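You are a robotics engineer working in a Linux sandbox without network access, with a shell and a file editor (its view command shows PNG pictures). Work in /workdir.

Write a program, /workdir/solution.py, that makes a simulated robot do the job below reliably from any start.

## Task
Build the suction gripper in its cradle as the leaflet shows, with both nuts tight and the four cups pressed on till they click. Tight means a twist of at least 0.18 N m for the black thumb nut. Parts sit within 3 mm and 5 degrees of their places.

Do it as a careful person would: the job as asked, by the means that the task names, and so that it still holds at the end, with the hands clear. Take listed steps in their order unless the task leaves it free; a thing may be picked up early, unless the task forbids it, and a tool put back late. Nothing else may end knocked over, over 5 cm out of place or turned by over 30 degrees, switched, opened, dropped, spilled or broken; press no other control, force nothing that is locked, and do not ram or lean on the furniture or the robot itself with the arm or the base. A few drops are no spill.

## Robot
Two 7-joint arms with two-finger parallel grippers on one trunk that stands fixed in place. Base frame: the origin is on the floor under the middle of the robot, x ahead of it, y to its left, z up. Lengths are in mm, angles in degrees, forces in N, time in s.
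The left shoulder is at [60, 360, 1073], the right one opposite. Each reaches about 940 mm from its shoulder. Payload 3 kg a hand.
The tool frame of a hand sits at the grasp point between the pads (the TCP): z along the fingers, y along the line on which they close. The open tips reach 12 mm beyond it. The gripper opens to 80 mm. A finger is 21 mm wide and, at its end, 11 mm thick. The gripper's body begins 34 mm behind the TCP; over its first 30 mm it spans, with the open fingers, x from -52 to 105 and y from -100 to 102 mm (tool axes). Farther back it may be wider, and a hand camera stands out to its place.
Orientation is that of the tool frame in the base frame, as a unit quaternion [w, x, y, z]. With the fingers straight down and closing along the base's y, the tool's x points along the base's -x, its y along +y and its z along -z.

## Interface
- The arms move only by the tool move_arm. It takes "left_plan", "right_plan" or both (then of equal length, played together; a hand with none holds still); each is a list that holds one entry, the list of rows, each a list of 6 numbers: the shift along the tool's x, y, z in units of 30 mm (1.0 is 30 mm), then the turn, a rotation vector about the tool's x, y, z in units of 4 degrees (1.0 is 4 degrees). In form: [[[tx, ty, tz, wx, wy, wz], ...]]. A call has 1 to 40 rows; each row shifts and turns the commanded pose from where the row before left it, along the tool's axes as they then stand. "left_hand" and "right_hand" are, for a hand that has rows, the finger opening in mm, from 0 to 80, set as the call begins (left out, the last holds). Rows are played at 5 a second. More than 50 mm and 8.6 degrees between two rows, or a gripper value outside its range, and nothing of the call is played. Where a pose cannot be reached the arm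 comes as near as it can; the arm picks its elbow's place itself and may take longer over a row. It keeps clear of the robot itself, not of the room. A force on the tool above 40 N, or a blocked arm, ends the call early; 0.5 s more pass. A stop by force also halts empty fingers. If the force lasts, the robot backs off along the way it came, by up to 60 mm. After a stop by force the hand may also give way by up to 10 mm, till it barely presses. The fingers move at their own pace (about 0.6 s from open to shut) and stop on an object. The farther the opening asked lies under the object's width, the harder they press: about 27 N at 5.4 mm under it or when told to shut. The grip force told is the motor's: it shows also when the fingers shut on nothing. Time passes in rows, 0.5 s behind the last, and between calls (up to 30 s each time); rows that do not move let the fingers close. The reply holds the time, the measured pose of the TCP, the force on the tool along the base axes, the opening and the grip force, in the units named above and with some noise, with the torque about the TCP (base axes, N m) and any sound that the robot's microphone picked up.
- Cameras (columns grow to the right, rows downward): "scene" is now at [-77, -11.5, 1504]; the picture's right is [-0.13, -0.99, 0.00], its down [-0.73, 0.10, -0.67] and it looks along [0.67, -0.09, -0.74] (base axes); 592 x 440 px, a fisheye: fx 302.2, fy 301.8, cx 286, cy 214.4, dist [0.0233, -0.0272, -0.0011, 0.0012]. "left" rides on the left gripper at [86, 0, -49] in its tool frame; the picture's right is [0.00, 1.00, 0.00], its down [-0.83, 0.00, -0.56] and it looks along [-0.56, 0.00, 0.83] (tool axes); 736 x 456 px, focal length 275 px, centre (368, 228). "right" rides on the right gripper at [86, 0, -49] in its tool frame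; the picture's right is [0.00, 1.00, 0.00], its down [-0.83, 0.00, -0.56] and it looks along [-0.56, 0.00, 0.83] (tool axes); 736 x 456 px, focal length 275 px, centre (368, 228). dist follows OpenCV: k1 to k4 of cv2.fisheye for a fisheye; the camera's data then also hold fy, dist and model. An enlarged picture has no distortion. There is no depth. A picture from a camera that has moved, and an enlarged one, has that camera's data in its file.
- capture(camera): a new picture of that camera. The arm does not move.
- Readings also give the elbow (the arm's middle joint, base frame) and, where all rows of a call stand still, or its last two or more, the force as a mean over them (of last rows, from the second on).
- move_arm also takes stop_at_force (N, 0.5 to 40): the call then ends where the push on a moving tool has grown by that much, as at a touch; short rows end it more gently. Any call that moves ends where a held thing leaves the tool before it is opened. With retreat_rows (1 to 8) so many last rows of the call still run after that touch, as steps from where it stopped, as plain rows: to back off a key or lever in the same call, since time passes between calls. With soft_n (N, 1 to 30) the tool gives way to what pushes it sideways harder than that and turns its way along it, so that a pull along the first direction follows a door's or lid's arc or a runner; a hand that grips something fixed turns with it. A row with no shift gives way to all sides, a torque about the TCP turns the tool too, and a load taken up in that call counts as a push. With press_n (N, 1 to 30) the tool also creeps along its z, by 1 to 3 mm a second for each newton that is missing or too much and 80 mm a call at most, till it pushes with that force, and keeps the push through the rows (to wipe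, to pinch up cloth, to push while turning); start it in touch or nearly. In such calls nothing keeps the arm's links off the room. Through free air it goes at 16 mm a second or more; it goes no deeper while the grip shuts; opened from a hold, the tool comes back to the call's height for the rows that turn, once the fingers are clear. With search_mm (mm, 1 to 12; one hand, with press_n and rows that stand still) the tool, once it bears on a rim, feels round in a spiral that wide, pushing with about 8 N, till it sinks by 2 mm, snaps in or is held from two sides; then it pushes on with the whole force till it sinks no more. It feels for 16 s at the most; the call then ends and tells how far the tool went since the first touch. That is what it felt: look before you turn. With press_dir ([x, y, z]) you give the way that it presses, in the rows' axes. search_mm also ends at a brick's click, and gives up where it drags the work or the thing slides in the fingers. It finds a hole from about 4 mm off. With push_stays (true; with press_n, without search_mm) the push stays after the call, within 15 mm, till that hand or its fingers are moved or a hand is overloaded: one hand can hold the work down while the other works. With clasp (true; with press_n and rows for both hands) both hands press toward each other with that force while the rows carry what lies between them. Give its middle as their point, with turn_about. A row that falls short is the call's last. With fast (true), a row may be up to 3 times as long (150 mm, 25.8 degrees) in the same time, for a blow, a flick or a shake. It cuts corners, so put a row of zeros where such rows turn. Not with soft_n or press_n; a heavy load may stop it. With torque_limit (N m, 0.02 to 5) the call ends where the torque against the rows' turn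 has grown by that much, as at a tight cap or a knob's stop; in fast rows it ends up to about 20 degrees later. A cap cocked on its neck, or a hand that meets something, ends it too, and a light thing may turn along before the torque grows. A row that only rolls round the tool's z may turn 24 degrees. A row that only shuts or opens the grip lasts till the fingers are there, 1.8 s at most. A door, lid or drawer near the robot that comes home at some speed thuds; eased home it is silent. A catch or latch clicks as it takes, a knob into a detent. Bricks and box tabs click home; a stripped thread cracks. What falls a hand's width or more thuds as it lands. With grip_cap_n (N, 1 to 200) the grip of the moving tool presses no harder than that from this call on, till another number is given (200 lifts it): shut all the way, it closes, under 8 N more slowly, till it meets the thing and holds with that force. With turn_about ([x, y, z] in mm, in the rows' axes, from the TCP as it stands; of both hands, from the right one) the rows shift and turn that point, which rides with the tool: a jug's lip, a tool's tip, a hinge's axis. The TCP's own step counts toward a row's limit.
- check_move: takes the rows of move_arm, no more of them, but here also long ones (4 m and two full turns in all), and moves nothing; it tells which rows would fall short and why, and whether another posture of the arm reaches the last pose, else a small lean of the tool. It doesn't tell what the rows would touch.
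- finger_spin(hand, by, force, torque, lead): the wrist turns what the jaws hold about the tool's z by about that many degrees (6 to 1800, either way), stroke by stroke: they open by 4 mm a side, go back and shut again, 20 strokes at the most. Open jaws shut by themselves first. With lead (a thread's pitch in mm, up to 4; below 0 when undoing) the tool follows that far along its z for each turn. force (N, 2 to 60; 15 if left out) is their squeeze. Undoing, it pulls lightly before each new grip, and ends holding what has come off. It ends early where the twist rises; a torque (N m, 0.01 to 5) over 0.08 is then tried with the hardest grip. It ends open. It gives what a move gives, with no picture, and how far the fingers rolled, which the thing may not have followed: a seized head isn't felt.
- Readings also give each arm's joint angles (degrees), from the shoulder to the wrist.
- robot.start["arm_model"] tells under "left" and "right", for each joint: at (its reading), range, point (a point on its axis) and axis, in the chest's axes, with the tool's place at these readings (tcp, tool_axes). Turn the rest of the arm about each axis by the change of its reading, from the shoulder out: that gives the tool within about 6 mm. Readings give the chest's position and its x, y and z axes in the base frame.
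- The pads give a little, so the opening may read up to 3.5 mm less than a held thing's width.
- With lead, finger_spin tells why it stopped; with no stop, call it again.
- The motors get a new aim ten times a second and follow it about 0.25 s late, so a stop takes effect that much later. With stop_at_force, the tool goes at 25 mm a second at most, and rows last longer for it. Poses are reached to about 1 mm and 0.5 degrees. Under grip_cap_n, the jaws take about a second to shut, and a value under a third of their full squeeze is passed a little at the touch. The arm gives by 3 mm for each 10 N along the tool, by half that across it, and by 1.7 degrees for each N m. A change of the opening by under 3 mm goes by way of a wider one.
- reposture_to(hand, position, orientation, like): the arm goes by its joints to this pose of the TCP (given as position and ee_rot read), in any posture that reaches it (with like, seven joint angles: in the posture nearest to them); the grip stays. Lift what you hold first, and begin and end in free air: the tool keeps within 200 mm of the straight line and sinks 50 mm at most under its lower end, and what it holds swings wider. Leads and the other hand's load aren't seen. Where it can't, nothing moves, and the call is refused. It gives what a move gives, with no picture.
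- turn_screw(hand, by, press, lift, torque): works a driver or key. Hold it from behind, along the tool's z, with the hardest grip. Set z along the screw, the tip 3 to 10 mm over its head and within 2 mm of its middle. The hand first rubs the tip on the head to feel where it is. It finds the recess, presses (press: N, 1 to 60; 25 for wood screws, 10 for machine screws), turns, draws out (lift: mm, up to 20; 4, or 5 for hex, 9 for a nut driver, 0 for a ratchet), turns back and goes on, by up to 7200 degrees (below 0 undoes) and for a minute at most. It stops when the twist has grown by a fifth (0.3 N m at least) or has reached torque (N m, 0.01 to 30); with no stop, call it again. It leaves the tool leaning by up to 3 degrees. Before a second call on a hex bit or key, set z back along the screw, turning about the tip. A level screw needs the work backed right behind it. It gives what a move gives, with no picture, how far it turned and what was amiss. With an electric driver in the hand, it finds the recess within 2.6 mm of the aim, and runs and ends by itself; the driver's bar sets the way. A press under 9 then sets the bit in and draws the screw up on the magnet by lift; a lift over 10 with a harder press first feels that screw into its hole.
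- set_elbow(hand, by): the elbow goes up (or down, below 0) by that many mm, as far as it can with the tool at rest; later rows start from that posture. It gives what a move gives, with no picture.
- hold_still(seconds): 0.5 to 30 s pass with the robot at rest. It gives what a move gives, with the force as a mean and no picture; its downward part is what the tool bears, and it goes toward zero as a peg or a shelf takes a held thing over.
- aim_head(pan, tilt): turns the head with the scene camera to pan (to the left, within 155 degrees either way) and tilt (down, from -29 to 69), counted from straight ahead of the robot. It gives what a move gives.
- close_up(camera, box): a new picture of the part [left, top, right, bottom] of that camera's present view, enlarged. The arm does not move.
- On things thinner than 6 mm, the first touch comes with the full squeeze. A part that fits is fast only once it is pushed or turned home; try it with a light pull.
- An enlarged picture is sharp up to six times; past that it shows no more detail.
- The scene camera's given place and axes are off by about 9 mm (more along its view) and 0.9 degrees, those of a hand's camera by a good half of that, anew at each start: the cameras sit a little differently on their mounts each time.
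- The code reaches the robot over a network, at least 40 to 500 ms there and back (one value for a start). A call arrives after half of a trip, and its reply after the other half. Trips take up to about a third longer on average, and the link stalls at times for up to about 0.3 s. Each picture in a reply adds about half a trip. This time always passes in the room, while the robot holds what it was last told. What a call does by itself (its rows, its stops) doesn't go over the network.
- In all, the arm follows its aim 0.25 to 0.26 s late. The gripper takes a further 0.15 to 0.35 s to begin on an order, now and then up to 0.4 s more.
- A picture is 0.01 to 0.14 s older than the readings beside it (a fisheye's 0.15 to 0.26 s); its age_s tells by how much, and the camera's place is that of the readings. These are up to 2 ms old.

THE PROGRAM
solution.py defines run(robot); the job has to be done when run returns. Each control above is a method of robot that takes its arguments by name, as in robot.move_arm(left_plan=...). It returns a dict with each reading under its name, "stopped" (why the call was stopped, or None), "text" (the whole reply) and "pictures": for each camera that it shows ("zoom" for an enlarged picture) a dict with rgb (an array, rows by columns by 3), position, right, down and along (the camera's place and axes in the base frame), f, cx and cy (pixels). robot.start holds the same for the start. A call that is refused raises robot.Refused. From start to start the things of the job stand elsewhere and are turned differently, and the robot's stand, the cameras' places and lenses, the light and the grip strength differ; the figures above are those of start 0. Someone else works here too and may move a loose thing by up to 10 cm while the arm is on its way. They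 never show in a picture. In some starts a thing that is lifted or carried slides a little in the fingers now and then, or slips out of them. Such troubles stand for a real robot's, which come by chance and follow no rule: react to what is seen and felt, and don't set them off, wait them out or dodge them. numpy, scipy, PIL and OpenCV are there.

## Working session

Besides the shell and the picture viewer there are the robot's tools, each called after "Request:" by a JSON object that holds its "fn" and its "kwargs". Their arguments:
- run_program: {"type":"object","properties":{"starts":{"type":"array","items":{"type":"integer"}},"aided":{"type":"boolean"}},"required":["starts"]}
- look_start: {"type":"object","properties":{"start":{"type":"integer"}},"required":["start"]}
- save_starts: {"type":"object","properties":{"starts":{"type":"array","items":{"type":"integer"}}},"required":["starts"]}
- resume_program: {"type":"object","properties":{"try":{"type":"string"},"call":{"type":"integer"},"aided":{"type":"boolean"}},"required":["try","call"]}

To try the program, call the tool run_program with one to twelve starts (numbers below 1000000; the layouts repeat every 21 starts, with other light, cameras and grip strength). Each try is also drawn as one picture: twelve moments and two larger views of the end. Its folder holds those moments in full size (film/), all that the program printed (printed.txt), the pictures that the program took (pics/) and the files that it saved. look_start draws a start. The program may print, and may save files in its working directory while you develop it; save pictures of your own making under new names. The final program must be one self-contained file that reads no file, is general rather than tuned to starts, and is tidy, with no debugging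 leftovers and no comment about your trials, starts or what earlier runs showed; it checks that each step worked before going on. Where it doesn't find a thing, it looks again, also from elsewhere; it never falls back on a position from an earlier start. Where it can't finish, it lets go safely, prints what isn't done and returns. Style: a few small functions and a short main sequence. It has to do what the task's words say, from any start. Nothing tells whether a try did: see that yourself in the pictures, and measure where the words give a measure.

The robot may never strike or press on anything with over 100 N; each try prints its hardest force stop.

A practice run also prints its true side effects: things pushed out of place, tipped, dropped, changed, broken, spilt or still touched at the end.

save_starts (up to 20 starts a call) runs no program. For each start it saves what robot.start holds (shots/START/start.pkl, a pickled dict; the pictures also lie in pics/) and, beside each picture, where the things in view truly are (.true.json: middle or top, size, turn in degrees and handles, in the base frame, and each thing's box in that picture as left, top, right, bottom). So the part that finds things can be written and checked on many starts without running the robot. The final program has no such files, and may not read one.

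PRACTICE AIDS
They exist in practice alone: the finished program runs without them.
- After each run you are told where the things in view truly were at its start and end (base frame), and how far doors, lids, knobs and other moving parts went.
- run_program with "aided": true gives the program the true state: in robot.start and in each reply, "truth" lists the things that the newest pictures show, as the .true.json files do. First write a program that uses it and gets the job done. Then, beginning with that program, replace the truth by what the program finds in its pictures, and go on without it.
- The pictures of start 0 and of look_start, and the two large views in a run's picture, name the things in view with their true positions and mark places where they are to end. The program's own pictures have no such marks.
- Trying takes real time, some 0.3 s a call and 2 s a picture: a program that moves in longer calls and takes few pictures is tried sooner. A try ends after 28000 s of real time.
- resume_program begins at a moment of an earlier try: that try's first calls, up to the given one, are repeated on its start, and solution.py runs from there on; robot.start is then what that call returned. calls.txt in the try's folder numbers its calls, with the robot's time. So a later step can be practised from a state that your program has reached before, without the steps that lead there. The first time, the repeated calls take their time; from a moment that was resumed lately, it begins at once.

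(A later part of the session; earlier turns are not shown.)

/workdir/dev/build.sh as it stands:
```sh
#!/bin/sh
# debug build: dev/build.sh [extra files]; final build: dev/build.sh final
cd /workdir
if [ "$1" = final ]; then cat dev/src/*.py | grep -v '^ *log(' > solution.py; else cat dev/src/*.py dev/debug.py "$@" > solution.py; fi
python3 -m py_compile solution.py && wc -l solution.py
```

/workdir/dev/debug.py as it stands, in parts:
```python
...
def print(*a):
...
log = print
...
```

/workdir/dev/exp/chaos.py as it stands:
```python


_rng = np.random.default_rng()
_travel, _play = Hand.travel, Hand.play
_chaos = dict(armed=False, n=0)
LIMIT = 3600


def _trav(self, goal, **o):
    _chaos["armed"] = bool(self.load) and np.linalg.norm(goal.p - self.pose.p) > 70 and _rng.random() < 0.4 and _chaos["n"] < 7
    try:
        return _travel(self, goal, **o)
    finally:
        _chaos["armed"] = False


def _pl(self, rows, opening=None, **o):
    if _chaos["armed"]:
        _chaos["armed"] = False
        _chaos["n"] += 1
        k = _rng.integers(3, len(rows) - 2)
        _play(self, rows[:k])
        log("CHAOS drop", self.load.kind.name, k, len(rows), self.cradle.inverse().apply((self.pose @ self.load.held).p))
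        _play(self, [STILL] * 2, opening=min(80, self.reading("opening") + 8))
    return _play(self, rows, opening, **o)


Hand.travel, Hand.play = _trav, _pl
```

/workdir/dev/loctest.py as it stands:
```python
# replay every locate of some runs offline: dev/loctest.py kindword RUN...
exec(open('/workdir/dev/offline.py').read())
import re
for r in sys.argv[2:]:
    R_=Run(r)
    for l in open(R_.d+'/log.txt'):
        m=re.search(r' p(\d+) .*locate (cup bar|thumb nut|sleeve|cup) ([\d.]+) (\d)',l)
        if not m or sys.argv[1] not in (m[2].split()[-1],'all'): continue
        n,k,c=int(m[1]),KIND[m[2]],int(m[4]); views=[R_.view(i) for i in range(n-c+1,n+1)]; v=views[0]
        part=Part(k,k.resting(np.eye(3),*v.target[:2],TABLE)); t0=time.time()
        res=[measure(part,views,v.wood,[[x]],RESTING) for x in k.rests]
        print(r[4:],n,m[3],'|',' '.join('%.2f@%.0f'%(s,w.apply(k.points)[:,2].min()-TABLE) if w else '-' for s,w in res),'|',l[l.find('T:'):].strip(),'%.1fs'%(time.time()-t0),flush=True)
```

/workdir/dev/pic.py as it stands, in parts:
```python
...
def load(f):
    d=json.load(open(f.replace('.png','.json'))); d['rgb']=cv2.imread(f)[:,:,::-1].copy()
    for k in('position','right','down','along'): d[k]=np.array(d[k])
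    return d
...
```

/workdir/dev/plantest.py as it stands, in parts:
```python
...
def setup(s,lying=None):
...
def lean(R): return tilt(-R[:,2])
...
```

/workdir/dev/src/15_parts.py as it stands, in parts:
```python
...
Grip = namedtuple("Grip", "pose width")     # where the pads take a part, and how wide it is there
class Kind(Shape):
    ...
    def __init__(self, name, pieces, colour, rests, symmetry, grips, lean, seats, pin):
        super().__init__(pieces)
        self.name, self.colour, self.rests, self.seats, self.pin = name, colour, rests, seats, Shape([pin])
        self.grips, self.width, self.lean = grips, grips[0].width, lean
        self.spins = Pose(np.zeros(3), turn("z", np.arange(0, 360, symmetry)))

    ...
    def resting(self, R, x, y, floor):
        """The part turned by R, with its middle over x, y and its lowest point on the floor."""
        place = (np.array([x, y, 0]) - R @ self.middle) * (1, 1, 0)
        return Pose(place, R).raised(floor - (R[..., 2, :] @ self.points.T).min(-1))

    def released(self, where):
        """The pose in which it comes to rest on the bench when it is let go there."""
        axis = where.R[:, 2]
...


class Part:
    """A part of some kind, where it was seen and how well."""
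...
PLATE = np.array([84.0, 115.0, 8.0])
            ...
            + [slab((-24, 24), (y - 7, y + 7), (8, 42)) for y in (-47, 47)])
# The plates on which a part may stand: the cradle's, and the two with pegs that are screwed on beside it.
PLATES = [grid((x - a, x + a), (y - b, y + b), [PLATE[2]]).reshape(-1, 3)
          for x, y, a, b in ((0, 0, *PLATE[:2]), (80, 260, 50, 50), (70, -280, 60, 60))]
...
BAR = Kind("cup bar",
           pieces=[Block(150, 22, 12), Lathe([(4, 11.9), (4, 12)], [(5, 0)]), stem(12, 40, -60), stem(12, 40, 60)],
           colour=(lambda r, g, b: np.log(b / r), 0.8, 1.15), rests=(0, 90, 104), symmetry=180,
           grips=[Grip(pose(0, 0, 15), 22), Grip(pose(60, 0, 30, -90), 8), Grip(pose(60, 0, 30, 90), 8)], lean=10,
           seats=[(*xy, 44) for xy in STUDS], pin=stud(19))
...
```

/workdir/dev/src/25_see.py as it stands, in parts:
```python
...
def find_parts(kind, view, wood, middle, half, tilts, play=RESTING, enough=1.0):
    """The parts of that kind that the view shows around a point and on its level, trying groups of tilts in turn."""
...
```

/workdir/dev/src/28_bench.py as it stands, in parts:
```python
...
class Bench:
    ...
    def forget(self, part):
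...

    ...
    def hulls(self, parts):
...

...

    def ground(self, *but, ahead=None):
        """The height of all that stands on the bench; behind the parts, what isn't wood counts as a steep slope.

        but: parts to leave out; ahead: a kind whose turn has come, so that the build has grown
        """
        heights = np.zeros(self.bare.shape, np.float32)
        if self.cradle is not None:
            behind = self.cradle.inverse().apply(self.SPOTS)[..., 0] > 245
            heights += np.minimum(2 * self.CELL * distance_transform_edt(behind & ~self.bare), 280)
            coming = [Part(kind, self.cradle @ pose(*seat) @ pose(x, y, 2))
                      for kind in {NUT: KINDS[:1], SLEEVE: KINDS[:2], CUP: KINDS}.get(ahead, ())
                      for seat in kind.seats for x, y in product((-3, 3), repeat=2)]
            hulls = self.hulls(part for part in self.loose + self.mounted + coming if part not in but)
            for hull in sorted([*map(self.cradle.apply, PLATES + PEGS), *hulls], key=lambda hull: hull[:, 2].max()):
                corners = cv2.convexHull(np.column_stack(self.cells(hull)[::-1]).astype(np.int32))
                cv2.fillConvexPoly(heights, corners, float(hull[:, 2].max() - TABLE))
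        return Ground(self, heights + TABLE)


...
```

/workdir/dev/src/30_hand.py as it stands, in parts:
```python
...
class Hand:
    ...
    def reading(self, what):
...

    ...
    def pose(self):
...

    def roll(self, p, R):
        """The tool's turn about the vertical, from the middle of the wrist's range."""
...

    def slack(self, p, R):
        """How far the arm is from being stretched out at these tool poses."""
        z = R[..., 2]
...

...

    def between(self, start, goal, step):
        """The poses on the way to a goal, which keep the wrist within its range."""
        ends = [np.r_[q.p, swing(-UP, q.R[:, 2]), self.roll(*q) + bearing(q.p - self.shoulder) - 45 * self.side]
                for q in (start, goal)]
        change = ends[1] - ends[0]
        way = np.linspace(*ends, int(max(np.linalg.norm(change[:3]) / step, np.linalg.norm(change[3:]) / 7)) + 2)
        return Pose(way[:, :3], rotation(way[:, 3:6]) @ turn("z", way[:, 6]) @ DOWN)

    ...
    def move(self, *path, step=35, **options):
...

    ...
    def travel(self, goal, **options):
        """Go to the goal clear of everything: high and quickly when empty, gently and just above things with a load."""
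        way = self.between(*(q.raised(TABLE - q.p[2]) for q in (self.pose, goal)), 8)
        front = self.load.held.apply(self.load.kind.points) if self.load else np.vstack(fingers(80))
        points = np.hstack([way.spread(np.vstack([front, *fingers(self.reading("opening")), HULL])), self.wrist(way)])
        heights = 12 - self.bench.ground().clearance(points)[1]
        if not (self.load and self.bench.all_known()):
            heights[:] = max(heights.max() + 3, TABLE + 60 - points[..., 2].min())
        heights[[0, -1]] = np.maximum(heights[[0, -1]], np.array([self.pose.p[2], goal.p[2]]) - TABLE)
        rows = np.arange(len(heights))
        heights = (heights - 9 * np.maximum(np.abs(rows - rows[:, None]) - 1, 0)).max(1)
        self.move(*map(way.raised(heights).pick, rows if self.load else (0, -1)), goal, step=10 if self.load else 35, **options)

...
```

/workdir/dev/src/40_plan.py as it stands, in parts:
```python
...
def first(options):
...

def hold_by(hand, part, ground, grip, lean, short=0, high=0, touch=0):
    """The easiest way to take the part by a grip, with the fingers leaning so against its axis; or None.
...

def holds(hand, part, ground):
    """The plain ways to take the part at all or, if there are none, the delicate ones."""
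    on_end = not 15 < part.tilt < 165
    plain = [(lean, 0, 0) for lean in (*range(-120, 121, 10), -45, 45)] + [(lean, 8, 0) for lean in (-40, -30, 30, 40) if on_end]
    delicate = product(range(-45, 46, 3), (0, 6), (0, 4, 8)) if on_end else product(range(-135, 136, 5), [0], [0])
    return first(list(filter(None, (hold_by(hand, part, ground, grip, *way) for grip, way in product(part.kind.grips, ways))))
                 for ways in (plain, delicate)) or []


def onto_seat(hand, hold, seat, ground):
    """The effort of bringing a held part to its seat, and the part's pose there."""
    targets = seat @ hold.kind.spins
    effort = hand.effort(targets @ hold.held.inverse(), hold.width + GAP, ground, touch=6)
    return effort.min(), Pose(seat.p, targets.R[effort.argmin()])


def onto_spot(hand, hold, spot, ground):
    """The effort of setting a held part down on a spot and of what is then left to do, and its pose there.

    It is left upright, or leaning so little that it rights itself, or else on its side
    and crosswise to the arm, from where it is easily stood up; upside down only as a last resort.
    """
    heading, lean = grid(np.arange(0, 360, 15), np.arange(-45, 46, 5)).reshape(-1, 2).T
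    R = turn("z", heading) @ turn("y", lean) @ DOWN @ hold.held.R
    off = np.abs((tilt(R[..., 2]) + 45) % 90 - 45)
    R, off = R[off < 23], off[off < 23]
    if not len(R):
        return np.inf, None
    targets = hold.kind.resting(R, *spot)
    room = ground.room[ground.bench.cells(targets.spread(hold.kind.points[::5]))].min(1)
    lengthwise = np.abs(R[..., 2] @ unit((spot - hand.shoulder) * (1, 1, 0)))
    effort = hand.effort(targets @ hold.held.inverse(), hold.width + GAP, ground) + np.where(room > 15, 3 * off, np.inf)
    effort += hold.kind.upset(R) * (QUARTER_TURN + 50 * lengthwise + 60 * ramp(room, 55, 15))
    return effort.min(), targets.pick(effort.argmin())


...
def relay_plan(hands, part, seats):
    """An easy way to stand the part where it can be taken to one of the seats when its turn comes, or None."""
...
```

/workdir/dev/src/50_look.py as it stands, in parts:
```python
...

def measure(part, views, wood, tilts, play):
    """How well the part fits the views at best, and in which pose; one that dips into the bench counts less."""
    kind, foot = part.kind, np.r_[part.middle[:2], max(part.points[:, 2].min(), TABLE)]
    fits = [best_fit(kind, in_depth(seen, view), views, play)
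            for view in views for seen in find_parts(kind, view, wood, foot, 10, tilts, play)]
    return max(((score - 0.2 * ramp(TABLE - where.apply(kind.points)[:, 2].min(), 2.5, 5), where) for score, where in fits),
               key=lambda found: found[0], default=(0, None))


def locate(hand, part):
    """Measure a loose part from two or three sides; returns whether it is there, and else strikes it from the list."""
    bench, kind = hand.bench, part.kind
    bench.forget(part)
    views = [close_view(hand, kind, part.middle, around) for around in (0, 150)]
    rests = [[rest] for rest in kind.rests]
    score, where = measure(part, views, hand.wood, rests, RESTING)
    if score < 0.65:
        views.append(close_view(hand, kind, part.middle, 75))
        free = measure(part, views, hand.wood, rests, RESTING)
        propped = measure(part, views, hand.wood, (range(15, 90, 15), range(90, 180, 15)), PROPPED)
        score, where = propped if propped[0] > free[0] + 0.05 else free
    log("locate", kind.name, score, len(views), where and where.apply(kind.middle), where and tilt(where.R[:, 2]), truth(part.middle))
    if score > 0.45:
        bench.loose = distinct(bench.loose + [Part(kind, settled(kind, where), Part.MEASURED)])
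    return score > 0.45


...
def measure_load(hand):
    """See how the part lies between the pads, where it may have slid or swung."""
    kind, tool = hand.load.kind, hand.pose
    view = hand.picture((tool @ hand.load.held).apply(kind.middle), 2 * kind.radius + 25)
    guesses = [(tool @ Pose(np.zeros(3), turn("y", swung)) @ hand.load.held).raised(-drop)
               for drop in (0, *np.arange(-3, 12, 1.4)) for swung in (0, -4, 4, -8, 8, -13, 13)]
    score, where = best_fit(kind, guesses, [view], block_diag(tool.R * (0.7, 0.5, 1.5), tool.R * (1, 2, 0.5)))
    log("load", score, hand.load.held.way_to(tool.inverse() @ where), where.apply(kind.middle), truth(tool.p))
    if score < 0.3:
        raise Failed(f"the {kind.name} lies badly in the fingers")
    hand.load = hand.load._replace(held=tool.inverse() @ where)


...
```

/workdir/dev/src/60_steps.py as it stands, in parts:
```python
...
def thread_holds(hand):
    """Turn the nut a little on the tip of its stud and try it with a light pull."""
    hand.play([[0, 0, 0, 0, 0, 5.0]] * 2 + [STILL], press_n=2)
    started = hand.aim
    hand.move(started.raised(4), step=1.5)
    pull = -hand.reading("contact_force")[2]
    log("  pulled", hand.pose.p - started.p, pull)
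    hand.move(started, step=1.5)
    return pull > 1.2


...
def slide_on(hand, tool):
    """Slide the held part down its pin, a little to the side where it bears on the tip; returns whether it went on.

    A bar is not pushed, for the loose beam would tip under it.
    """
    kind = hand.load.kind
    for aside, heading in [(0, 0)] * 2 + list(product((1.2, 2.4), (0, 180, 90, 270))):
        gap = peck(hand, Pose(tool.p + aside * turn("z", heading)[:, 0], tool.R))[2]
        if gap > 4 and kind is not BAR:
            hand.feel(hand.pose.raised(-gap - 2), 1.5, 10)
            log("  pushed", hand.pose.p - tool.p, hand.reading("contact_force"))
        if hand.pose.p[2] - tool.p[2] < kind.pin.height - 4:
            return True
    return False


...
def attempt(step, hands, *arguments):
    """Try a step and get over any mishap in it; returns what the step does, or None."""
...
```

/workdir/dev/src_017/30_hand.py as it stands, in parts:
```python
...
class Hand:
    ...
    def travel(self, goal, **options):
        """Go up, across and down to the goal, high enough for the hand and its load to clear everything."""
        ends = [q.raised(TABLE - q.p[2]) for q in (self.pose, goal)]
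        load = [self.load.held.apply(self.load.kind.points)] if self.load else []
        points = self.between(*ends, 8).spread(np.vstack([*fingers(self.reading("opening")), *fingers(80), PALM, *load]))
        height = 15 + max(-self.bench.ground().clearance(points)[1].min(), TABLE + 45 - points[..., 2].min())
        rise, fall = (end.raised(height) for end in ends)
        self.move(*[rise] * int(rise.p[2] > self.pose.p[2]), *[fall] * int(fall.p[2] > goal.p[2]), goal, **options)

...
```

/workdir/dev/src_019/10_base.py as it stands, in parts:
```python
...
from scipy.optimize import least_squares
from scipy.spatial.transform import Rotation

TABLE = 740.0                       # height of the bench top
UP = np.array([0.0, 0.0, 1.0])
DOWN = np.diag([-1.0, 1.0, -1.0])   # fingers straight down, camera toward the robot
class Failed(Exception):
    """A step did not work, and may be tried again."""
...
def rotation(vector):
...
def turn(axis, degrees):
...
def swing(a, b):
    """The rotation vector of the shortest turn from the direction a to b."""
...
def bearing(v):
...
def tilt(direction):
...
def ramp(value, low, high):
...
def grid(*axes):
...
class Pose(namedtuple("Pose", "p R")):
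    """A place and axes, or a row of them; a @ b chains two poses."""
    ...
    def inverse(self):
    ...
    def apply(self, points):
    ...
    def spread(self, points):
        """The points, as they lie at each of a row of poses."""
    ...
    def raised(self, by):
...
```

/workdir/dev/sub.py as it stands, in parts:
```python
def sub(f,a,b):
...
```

View /tmp/a.png

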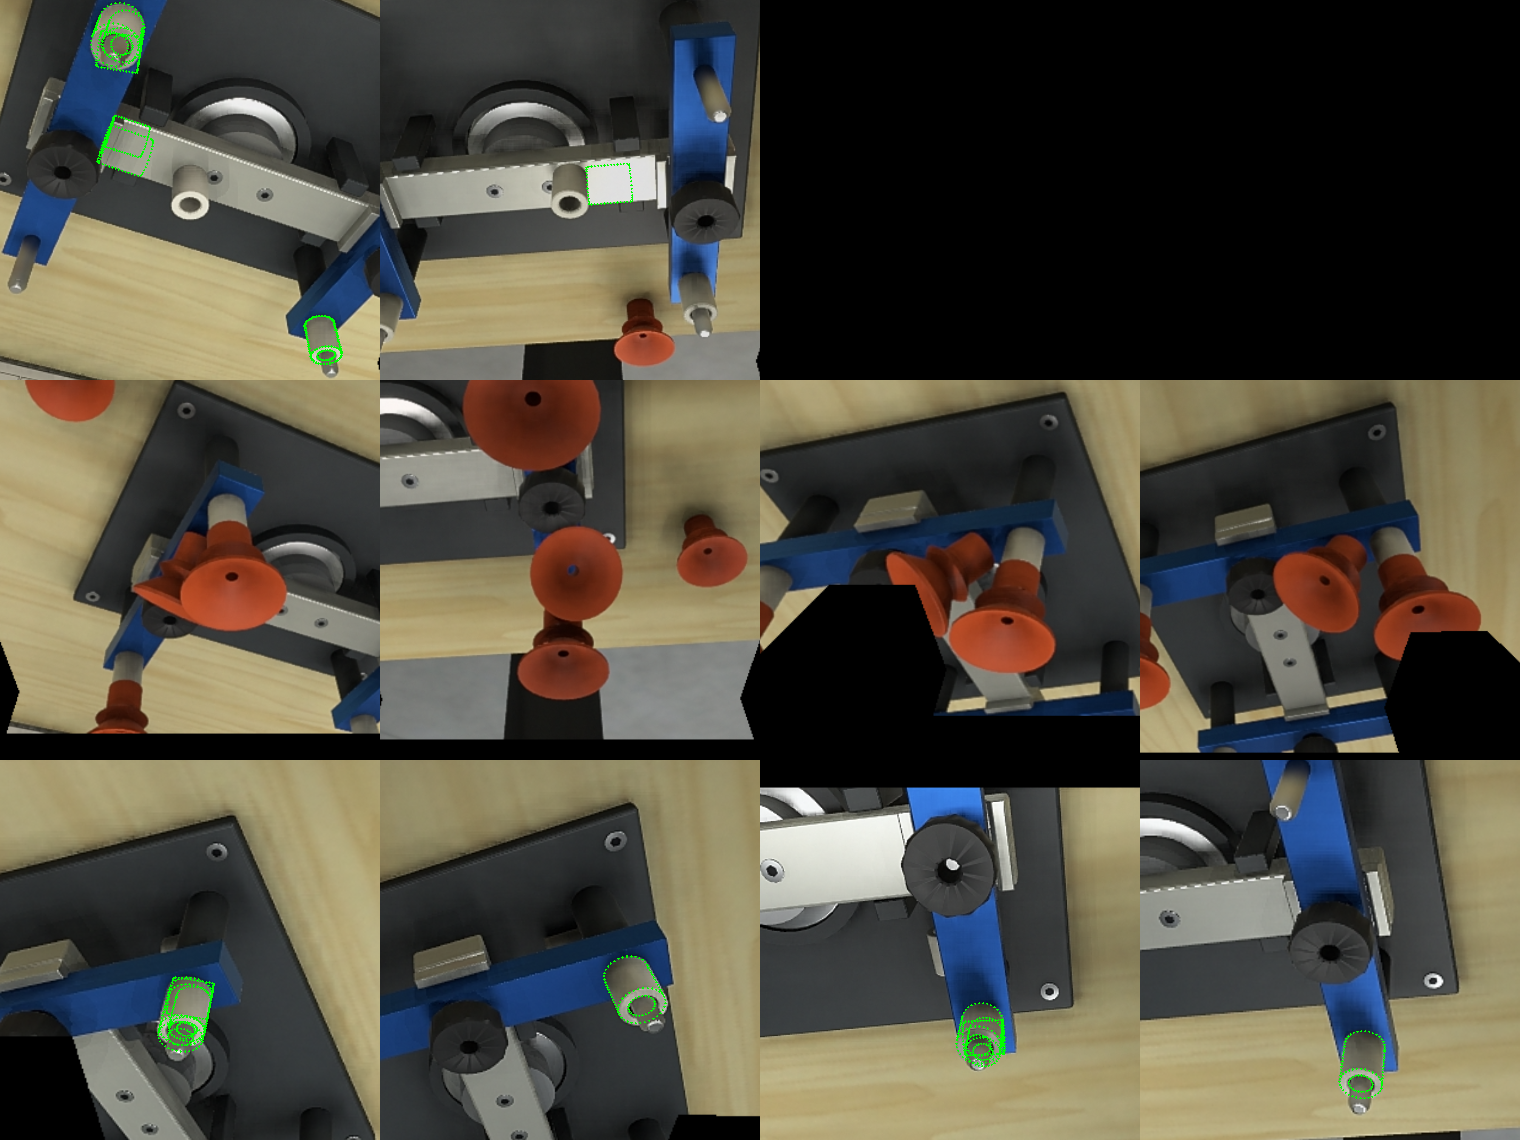

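```bash
cd /workdir; cat > /tmp/ed.py <<'E'
exec(open('/workdir/dev/sub.py').read())
sub('10_base.py','from scipy.spatial.transform','from scipy.sparse.csgraph import shortest_path\nfrom scipy.spatial.transform')
between('30_hand.py','    def between(','    def ask','''    def between(self, start, goal, step, via=()):
        """The poses on the way to a goal, which keep the wrist within its range."""
        ends = np.array([[*swing(-UP, q.R[:, 2]), self.roll(*q) + bearing(q.p - self.shoulder) - 45 * self.side]
                         for q in (start, goal)])
        places = np.array([start.p, *via, goal.p])
        far = np.r_[0, np.linalg.norm(np.diff(places, axis=0), axis=1).cumsum()]
        count = int(max(far[-1] / step, np.linalg.norm(ends[1] - ends[0]) / 7)) + 2
        turns = np.linspace(*ends, count)
        return Pose(np.column_stack([np.interp(np.linspace(0, far[-1], count), far, values) for values in places.T]),
                    rotation(turns[:, :3]) @ turn("z", turns[:, 3]) @ DOWN)

    def detour(self, start, goal):
        """The places by which a load gets to the goal with the least of its way over the cradle."""
        around = self.cradle.apply(AROUND)
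        places = np.vstack([start.p, goal.p, around[self.slack(around + 60 * UP, goal.R) > 5]])
        legs = self.cradle.inverse().apply(np.linspace(places[:, None], places[None], 25))
        cost = np.linalg.norm(legs[0] - legs[-1], axis=-1) * (1 + 8 * (np.abs(legs) < PLATE).all(-1).mean(0)) + 20
        onward = shortest_path(cost, indices=1, return_predecessors=True)[1]
        place = onward[0]
        while place != 1:
            yield places[place]
            place = onward[place]

''')
sub('30_hand.py','''        way = self.between(*(q.raised(TABLE - q.p[2]) for q in (self.pose, goal)), 8)
''','''        ends = [q.raised(TABLE - q.p[2]) for q in (self.pose, goal)]
        way = self.between(*ends, 8, self.detour(*ends) if self.load else ())
''')
sub('15_parts.py','''# The plates on which''','''AROUND = grid((-100, -60, 0, 60, 100), (-135, -78, 78, 135), [0]).reshape(-1, 3)
# The plates on which''')
sub('28_bench.py','''    def ground(self''','''    def sunk(self, points):
        """How deep these points dip into the bench or a plate."""
        local = self.cradle.inverse().apply(points)
        over = [((local > plate[0] + 3) & (local < plate[-1] - 3))[:, :2].all(1) for plate in PLATES]
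        return (PLATE[2] * np.any(over, 0) - local[:, 2]).max()

    def ground(self''')
sub('50_look.py','def measure(part, views, wood, tilts, play):','def measure(hand, part, views, tilts, play):')
sub('50_look.py','find_parts(kind, view, wood, foot','find_parts(kind, view, hand.wood, foot')
sub('50_look.py','ramp(TABLE - where.apply(kind.points)[:, 2].min(), 2.5, 5)','ramp(hand.bench.sunk(where.apply(kind.points)), 2.5, 5)')
sub('50_look.py','score, where = measure(part, views, hand.wood, rests','score, where = measure(hand, part, views, rests')
sub('50_look.py','free = measure(part, views, hand.wood, rests','free = measure(hand, part, views, rests')
sub('50_look.py','propped = measure(part, views, hand.wood, (','propped = measure(hand, part, views, (')
sub('50_look.py','''    if score < 0.3:
        raise Failed(f"the {kind.name} lies badly in the fingers")
''','''    if score < 0.48:
        hand.load = hand.load._replace(held=tool.inverse() @ (tool @ hand.load.held).raised(-10))
        raise Failed(f"the {kind.name} has slid too far in the fingers")
''')
sub('60_steps.py','''    pull = -hand.reading("contact_force")[2]
    log("  pulled", hand.pose.p - started.p, pull)
    hand.move(started, step=1.5)
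    return pull > 1.2
''','''    rise, pull = hand.pose.p[2] - started.p[2], -hand.reading("contact_force")[2]
    log("  pulled", rise, pull)
    hand.move(started, step=1.5)
    return rise < 0.8 + pull
''')
sub('60_steps.py','''        if gap > 4 and kind is not BAR:''','''        if gap > kind.pin.height + 2:
            return False
        if gap > 4 and kind is not BAR:''')
sub('15_parts.py','''        self.spins = ''','''        self.ends = Grip(Pose(self.hulls[0][:, 2].max() / 2 * UP, turn("x", 90)), self.hulls[0][:, 2].max())
        self.spins = ''')
between('40_plan.py','def holds(','def onto_seat','''def holds(hand, part, ground):
    """The plain ways to take the part at all; if there are none the delicate ones, or else those by its ends."""
    grips, leans = part.kind.grips, (*range(-120, 121, 10), -45, 45)
    if 15 < part.tilt < 165:
        choices = (product(grips, leans), product(grips, range(-135, 136, 5)),
                   product([part.kind.ends], range(-40, 41, 10), [0], (0, 10, 14)))
    else:
        choices = ([*product(grips, leans), *product(grips, (-40, -30, 30, 40), [8])],
                   product(grips, range(-45, 46, 3), (0, 6), (0, 4, 8)))
    return first(list(filter(None, (hold_by(hand, part, ground, *way) for way in ways))) for ways in choices) or []


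''')
sub('40_plan.py','''+ np.where(room > 15, 3 * off, np.inf)
''','''+ np.where(room > 15, 3 * off, np.inf)
    effort += targets.spread(hold.kind.middle[None])[:, 0, 2] - TABLE
''')
E
python3 /tmp/ed.py
sed -i 's/res=\[measure(part,views,v.wood,/h=Rob(); h.wood=v.wood; h.bench=Bench(); h.bench.cradle=v.cradle; res=[measure(h,part,views,/; s/^import re/import re\nclass Rob: pass/' dev/loctest.py
cat > /tmp/t.py <<'E'
exec(open('/workdir/dev/plantest.py').read().split("if __name__")[0])
b,hands=setup(3)
c=b.cradle
for h in hands:
  for s,g in (((-100,250),(-60,-78)),((-100,250),(60,-78)),((-100,250),(60,78)),((-150,-30),(0,78)),((150,-230),(-60,78)),((-60,78),(-150,200)),((-150,0),(-150,0))):
    print(h.name,s,g,[c.inverse().apply(p)[:2].round().tolist() for p in h.detour(Pose(c.apply((*s,0)),DOWN),Pose(c.apply((*g,0)),DOWN))])
# the bar lying against the cradle
bar=[p for p in b.loose if p.kind is BAR][0]; b.forget(bar)
R=turn('z',-4)@turn('x',86); p=Part(BAR,BAR.resting(R,705,128,740)); b.loose.append(p); print(c.inverse().apply(p.pose.p),p.pose.R[:,2])
for _ in range(3):
  pl=relay_plan(hands,p,BAR.seats); g=b.ground(p); b.forget(p); e,t=onto_spot(pl.hand,pl.hold,pl.spot,g)
  print(pl.hand.name,pl.effort,pl.hold.width,lean(pl.hold.tool.R),pl.hold.tool.p,pl.spot,tilt(t.R[:,2]),lean((t@pl.hold.held.inverse()).R))
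  p=Part(BAR,BAR.released(t)); b.loose.append(p)
E
python3 /tmp/t.py
```

```text
left (-100, 250) (-60, -78) [[-100.0, -78.0]]
left (-100, 250) (60, -78) [[-100.0, -135.0], [-60.0, -135.0]]
left (-100, 250) (60, 78) [[60.0, 135.0]]
left (-150, -30) (0, 78) [[-100.0, 135.0], [0.0, 135.0]]
left (150, -230) (-60, 78) [[-100.0, -135.0], [-100.0, 78.0]]
left (-60, 78) (-150, 200) [[-100.0, 78.0]]
left (-150, 0) (-150, 0) []
right (-100, 250) (-60, -78) [[-100.0, -78.0]]
right (-100, 250) (60, -78) [[-100.0, -135.0], [60.0, -135.0]]
right (-100, 250) (60, 78) []
right (-150, -30) (0, 78) [[-100.0, 135.0], [-60.0, 135.0]]
right (150, -230) (-60, 78) [[-100.0, -135.0], [-100.0, 78.0]]
right (-60, 78) (-150, 200) [[-100.0, 78.0]]
right (-150, 0) (-150, 0) []
[ -7.61 135.9   10.97] [-0.07 -1.    0.07]
left 415.0515025064251 12.0 10.762767022759487 [706.05 143.02 766.99] [636. 208. 740.] 89.99999999999999 9.999999999999902
left 158.9651664613246 8 29.999999999999964 [696.   221.09 758.54] [612. 208. 740.] 14.99999999999997 45.0
left 24.62832400376722 22 0.0 [612. 208. 755.] [660. 232. 740.] 0.0 0.0
```

```bash
cd /workdir
cat > dev/sum.sh <<'E'
#!/bin/sh
# dev/sum.sh 022 : troubles and outcome per start
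for d in /workdir/runs/$1_*; do echo "== ${d##*/}"; sed 's/ c[0-9]* \(p[0-9]*\) \[w[0-9]* r[0-9]* u[0-9]*\]/ \1/' $d/log.txt | grep "Trying\|left the tool\|RESURV\|finished\|built\|Error\|bump\|CHAOS\|pushed" | grep -v "left the fingers" | sed 's/; the commanded.*//; s/Trying again: //' | cut -c1-${2:-110}; done
E
chmod +x dev/sum.sh; dev/build.sh
```

```text
1483 solution.py
```

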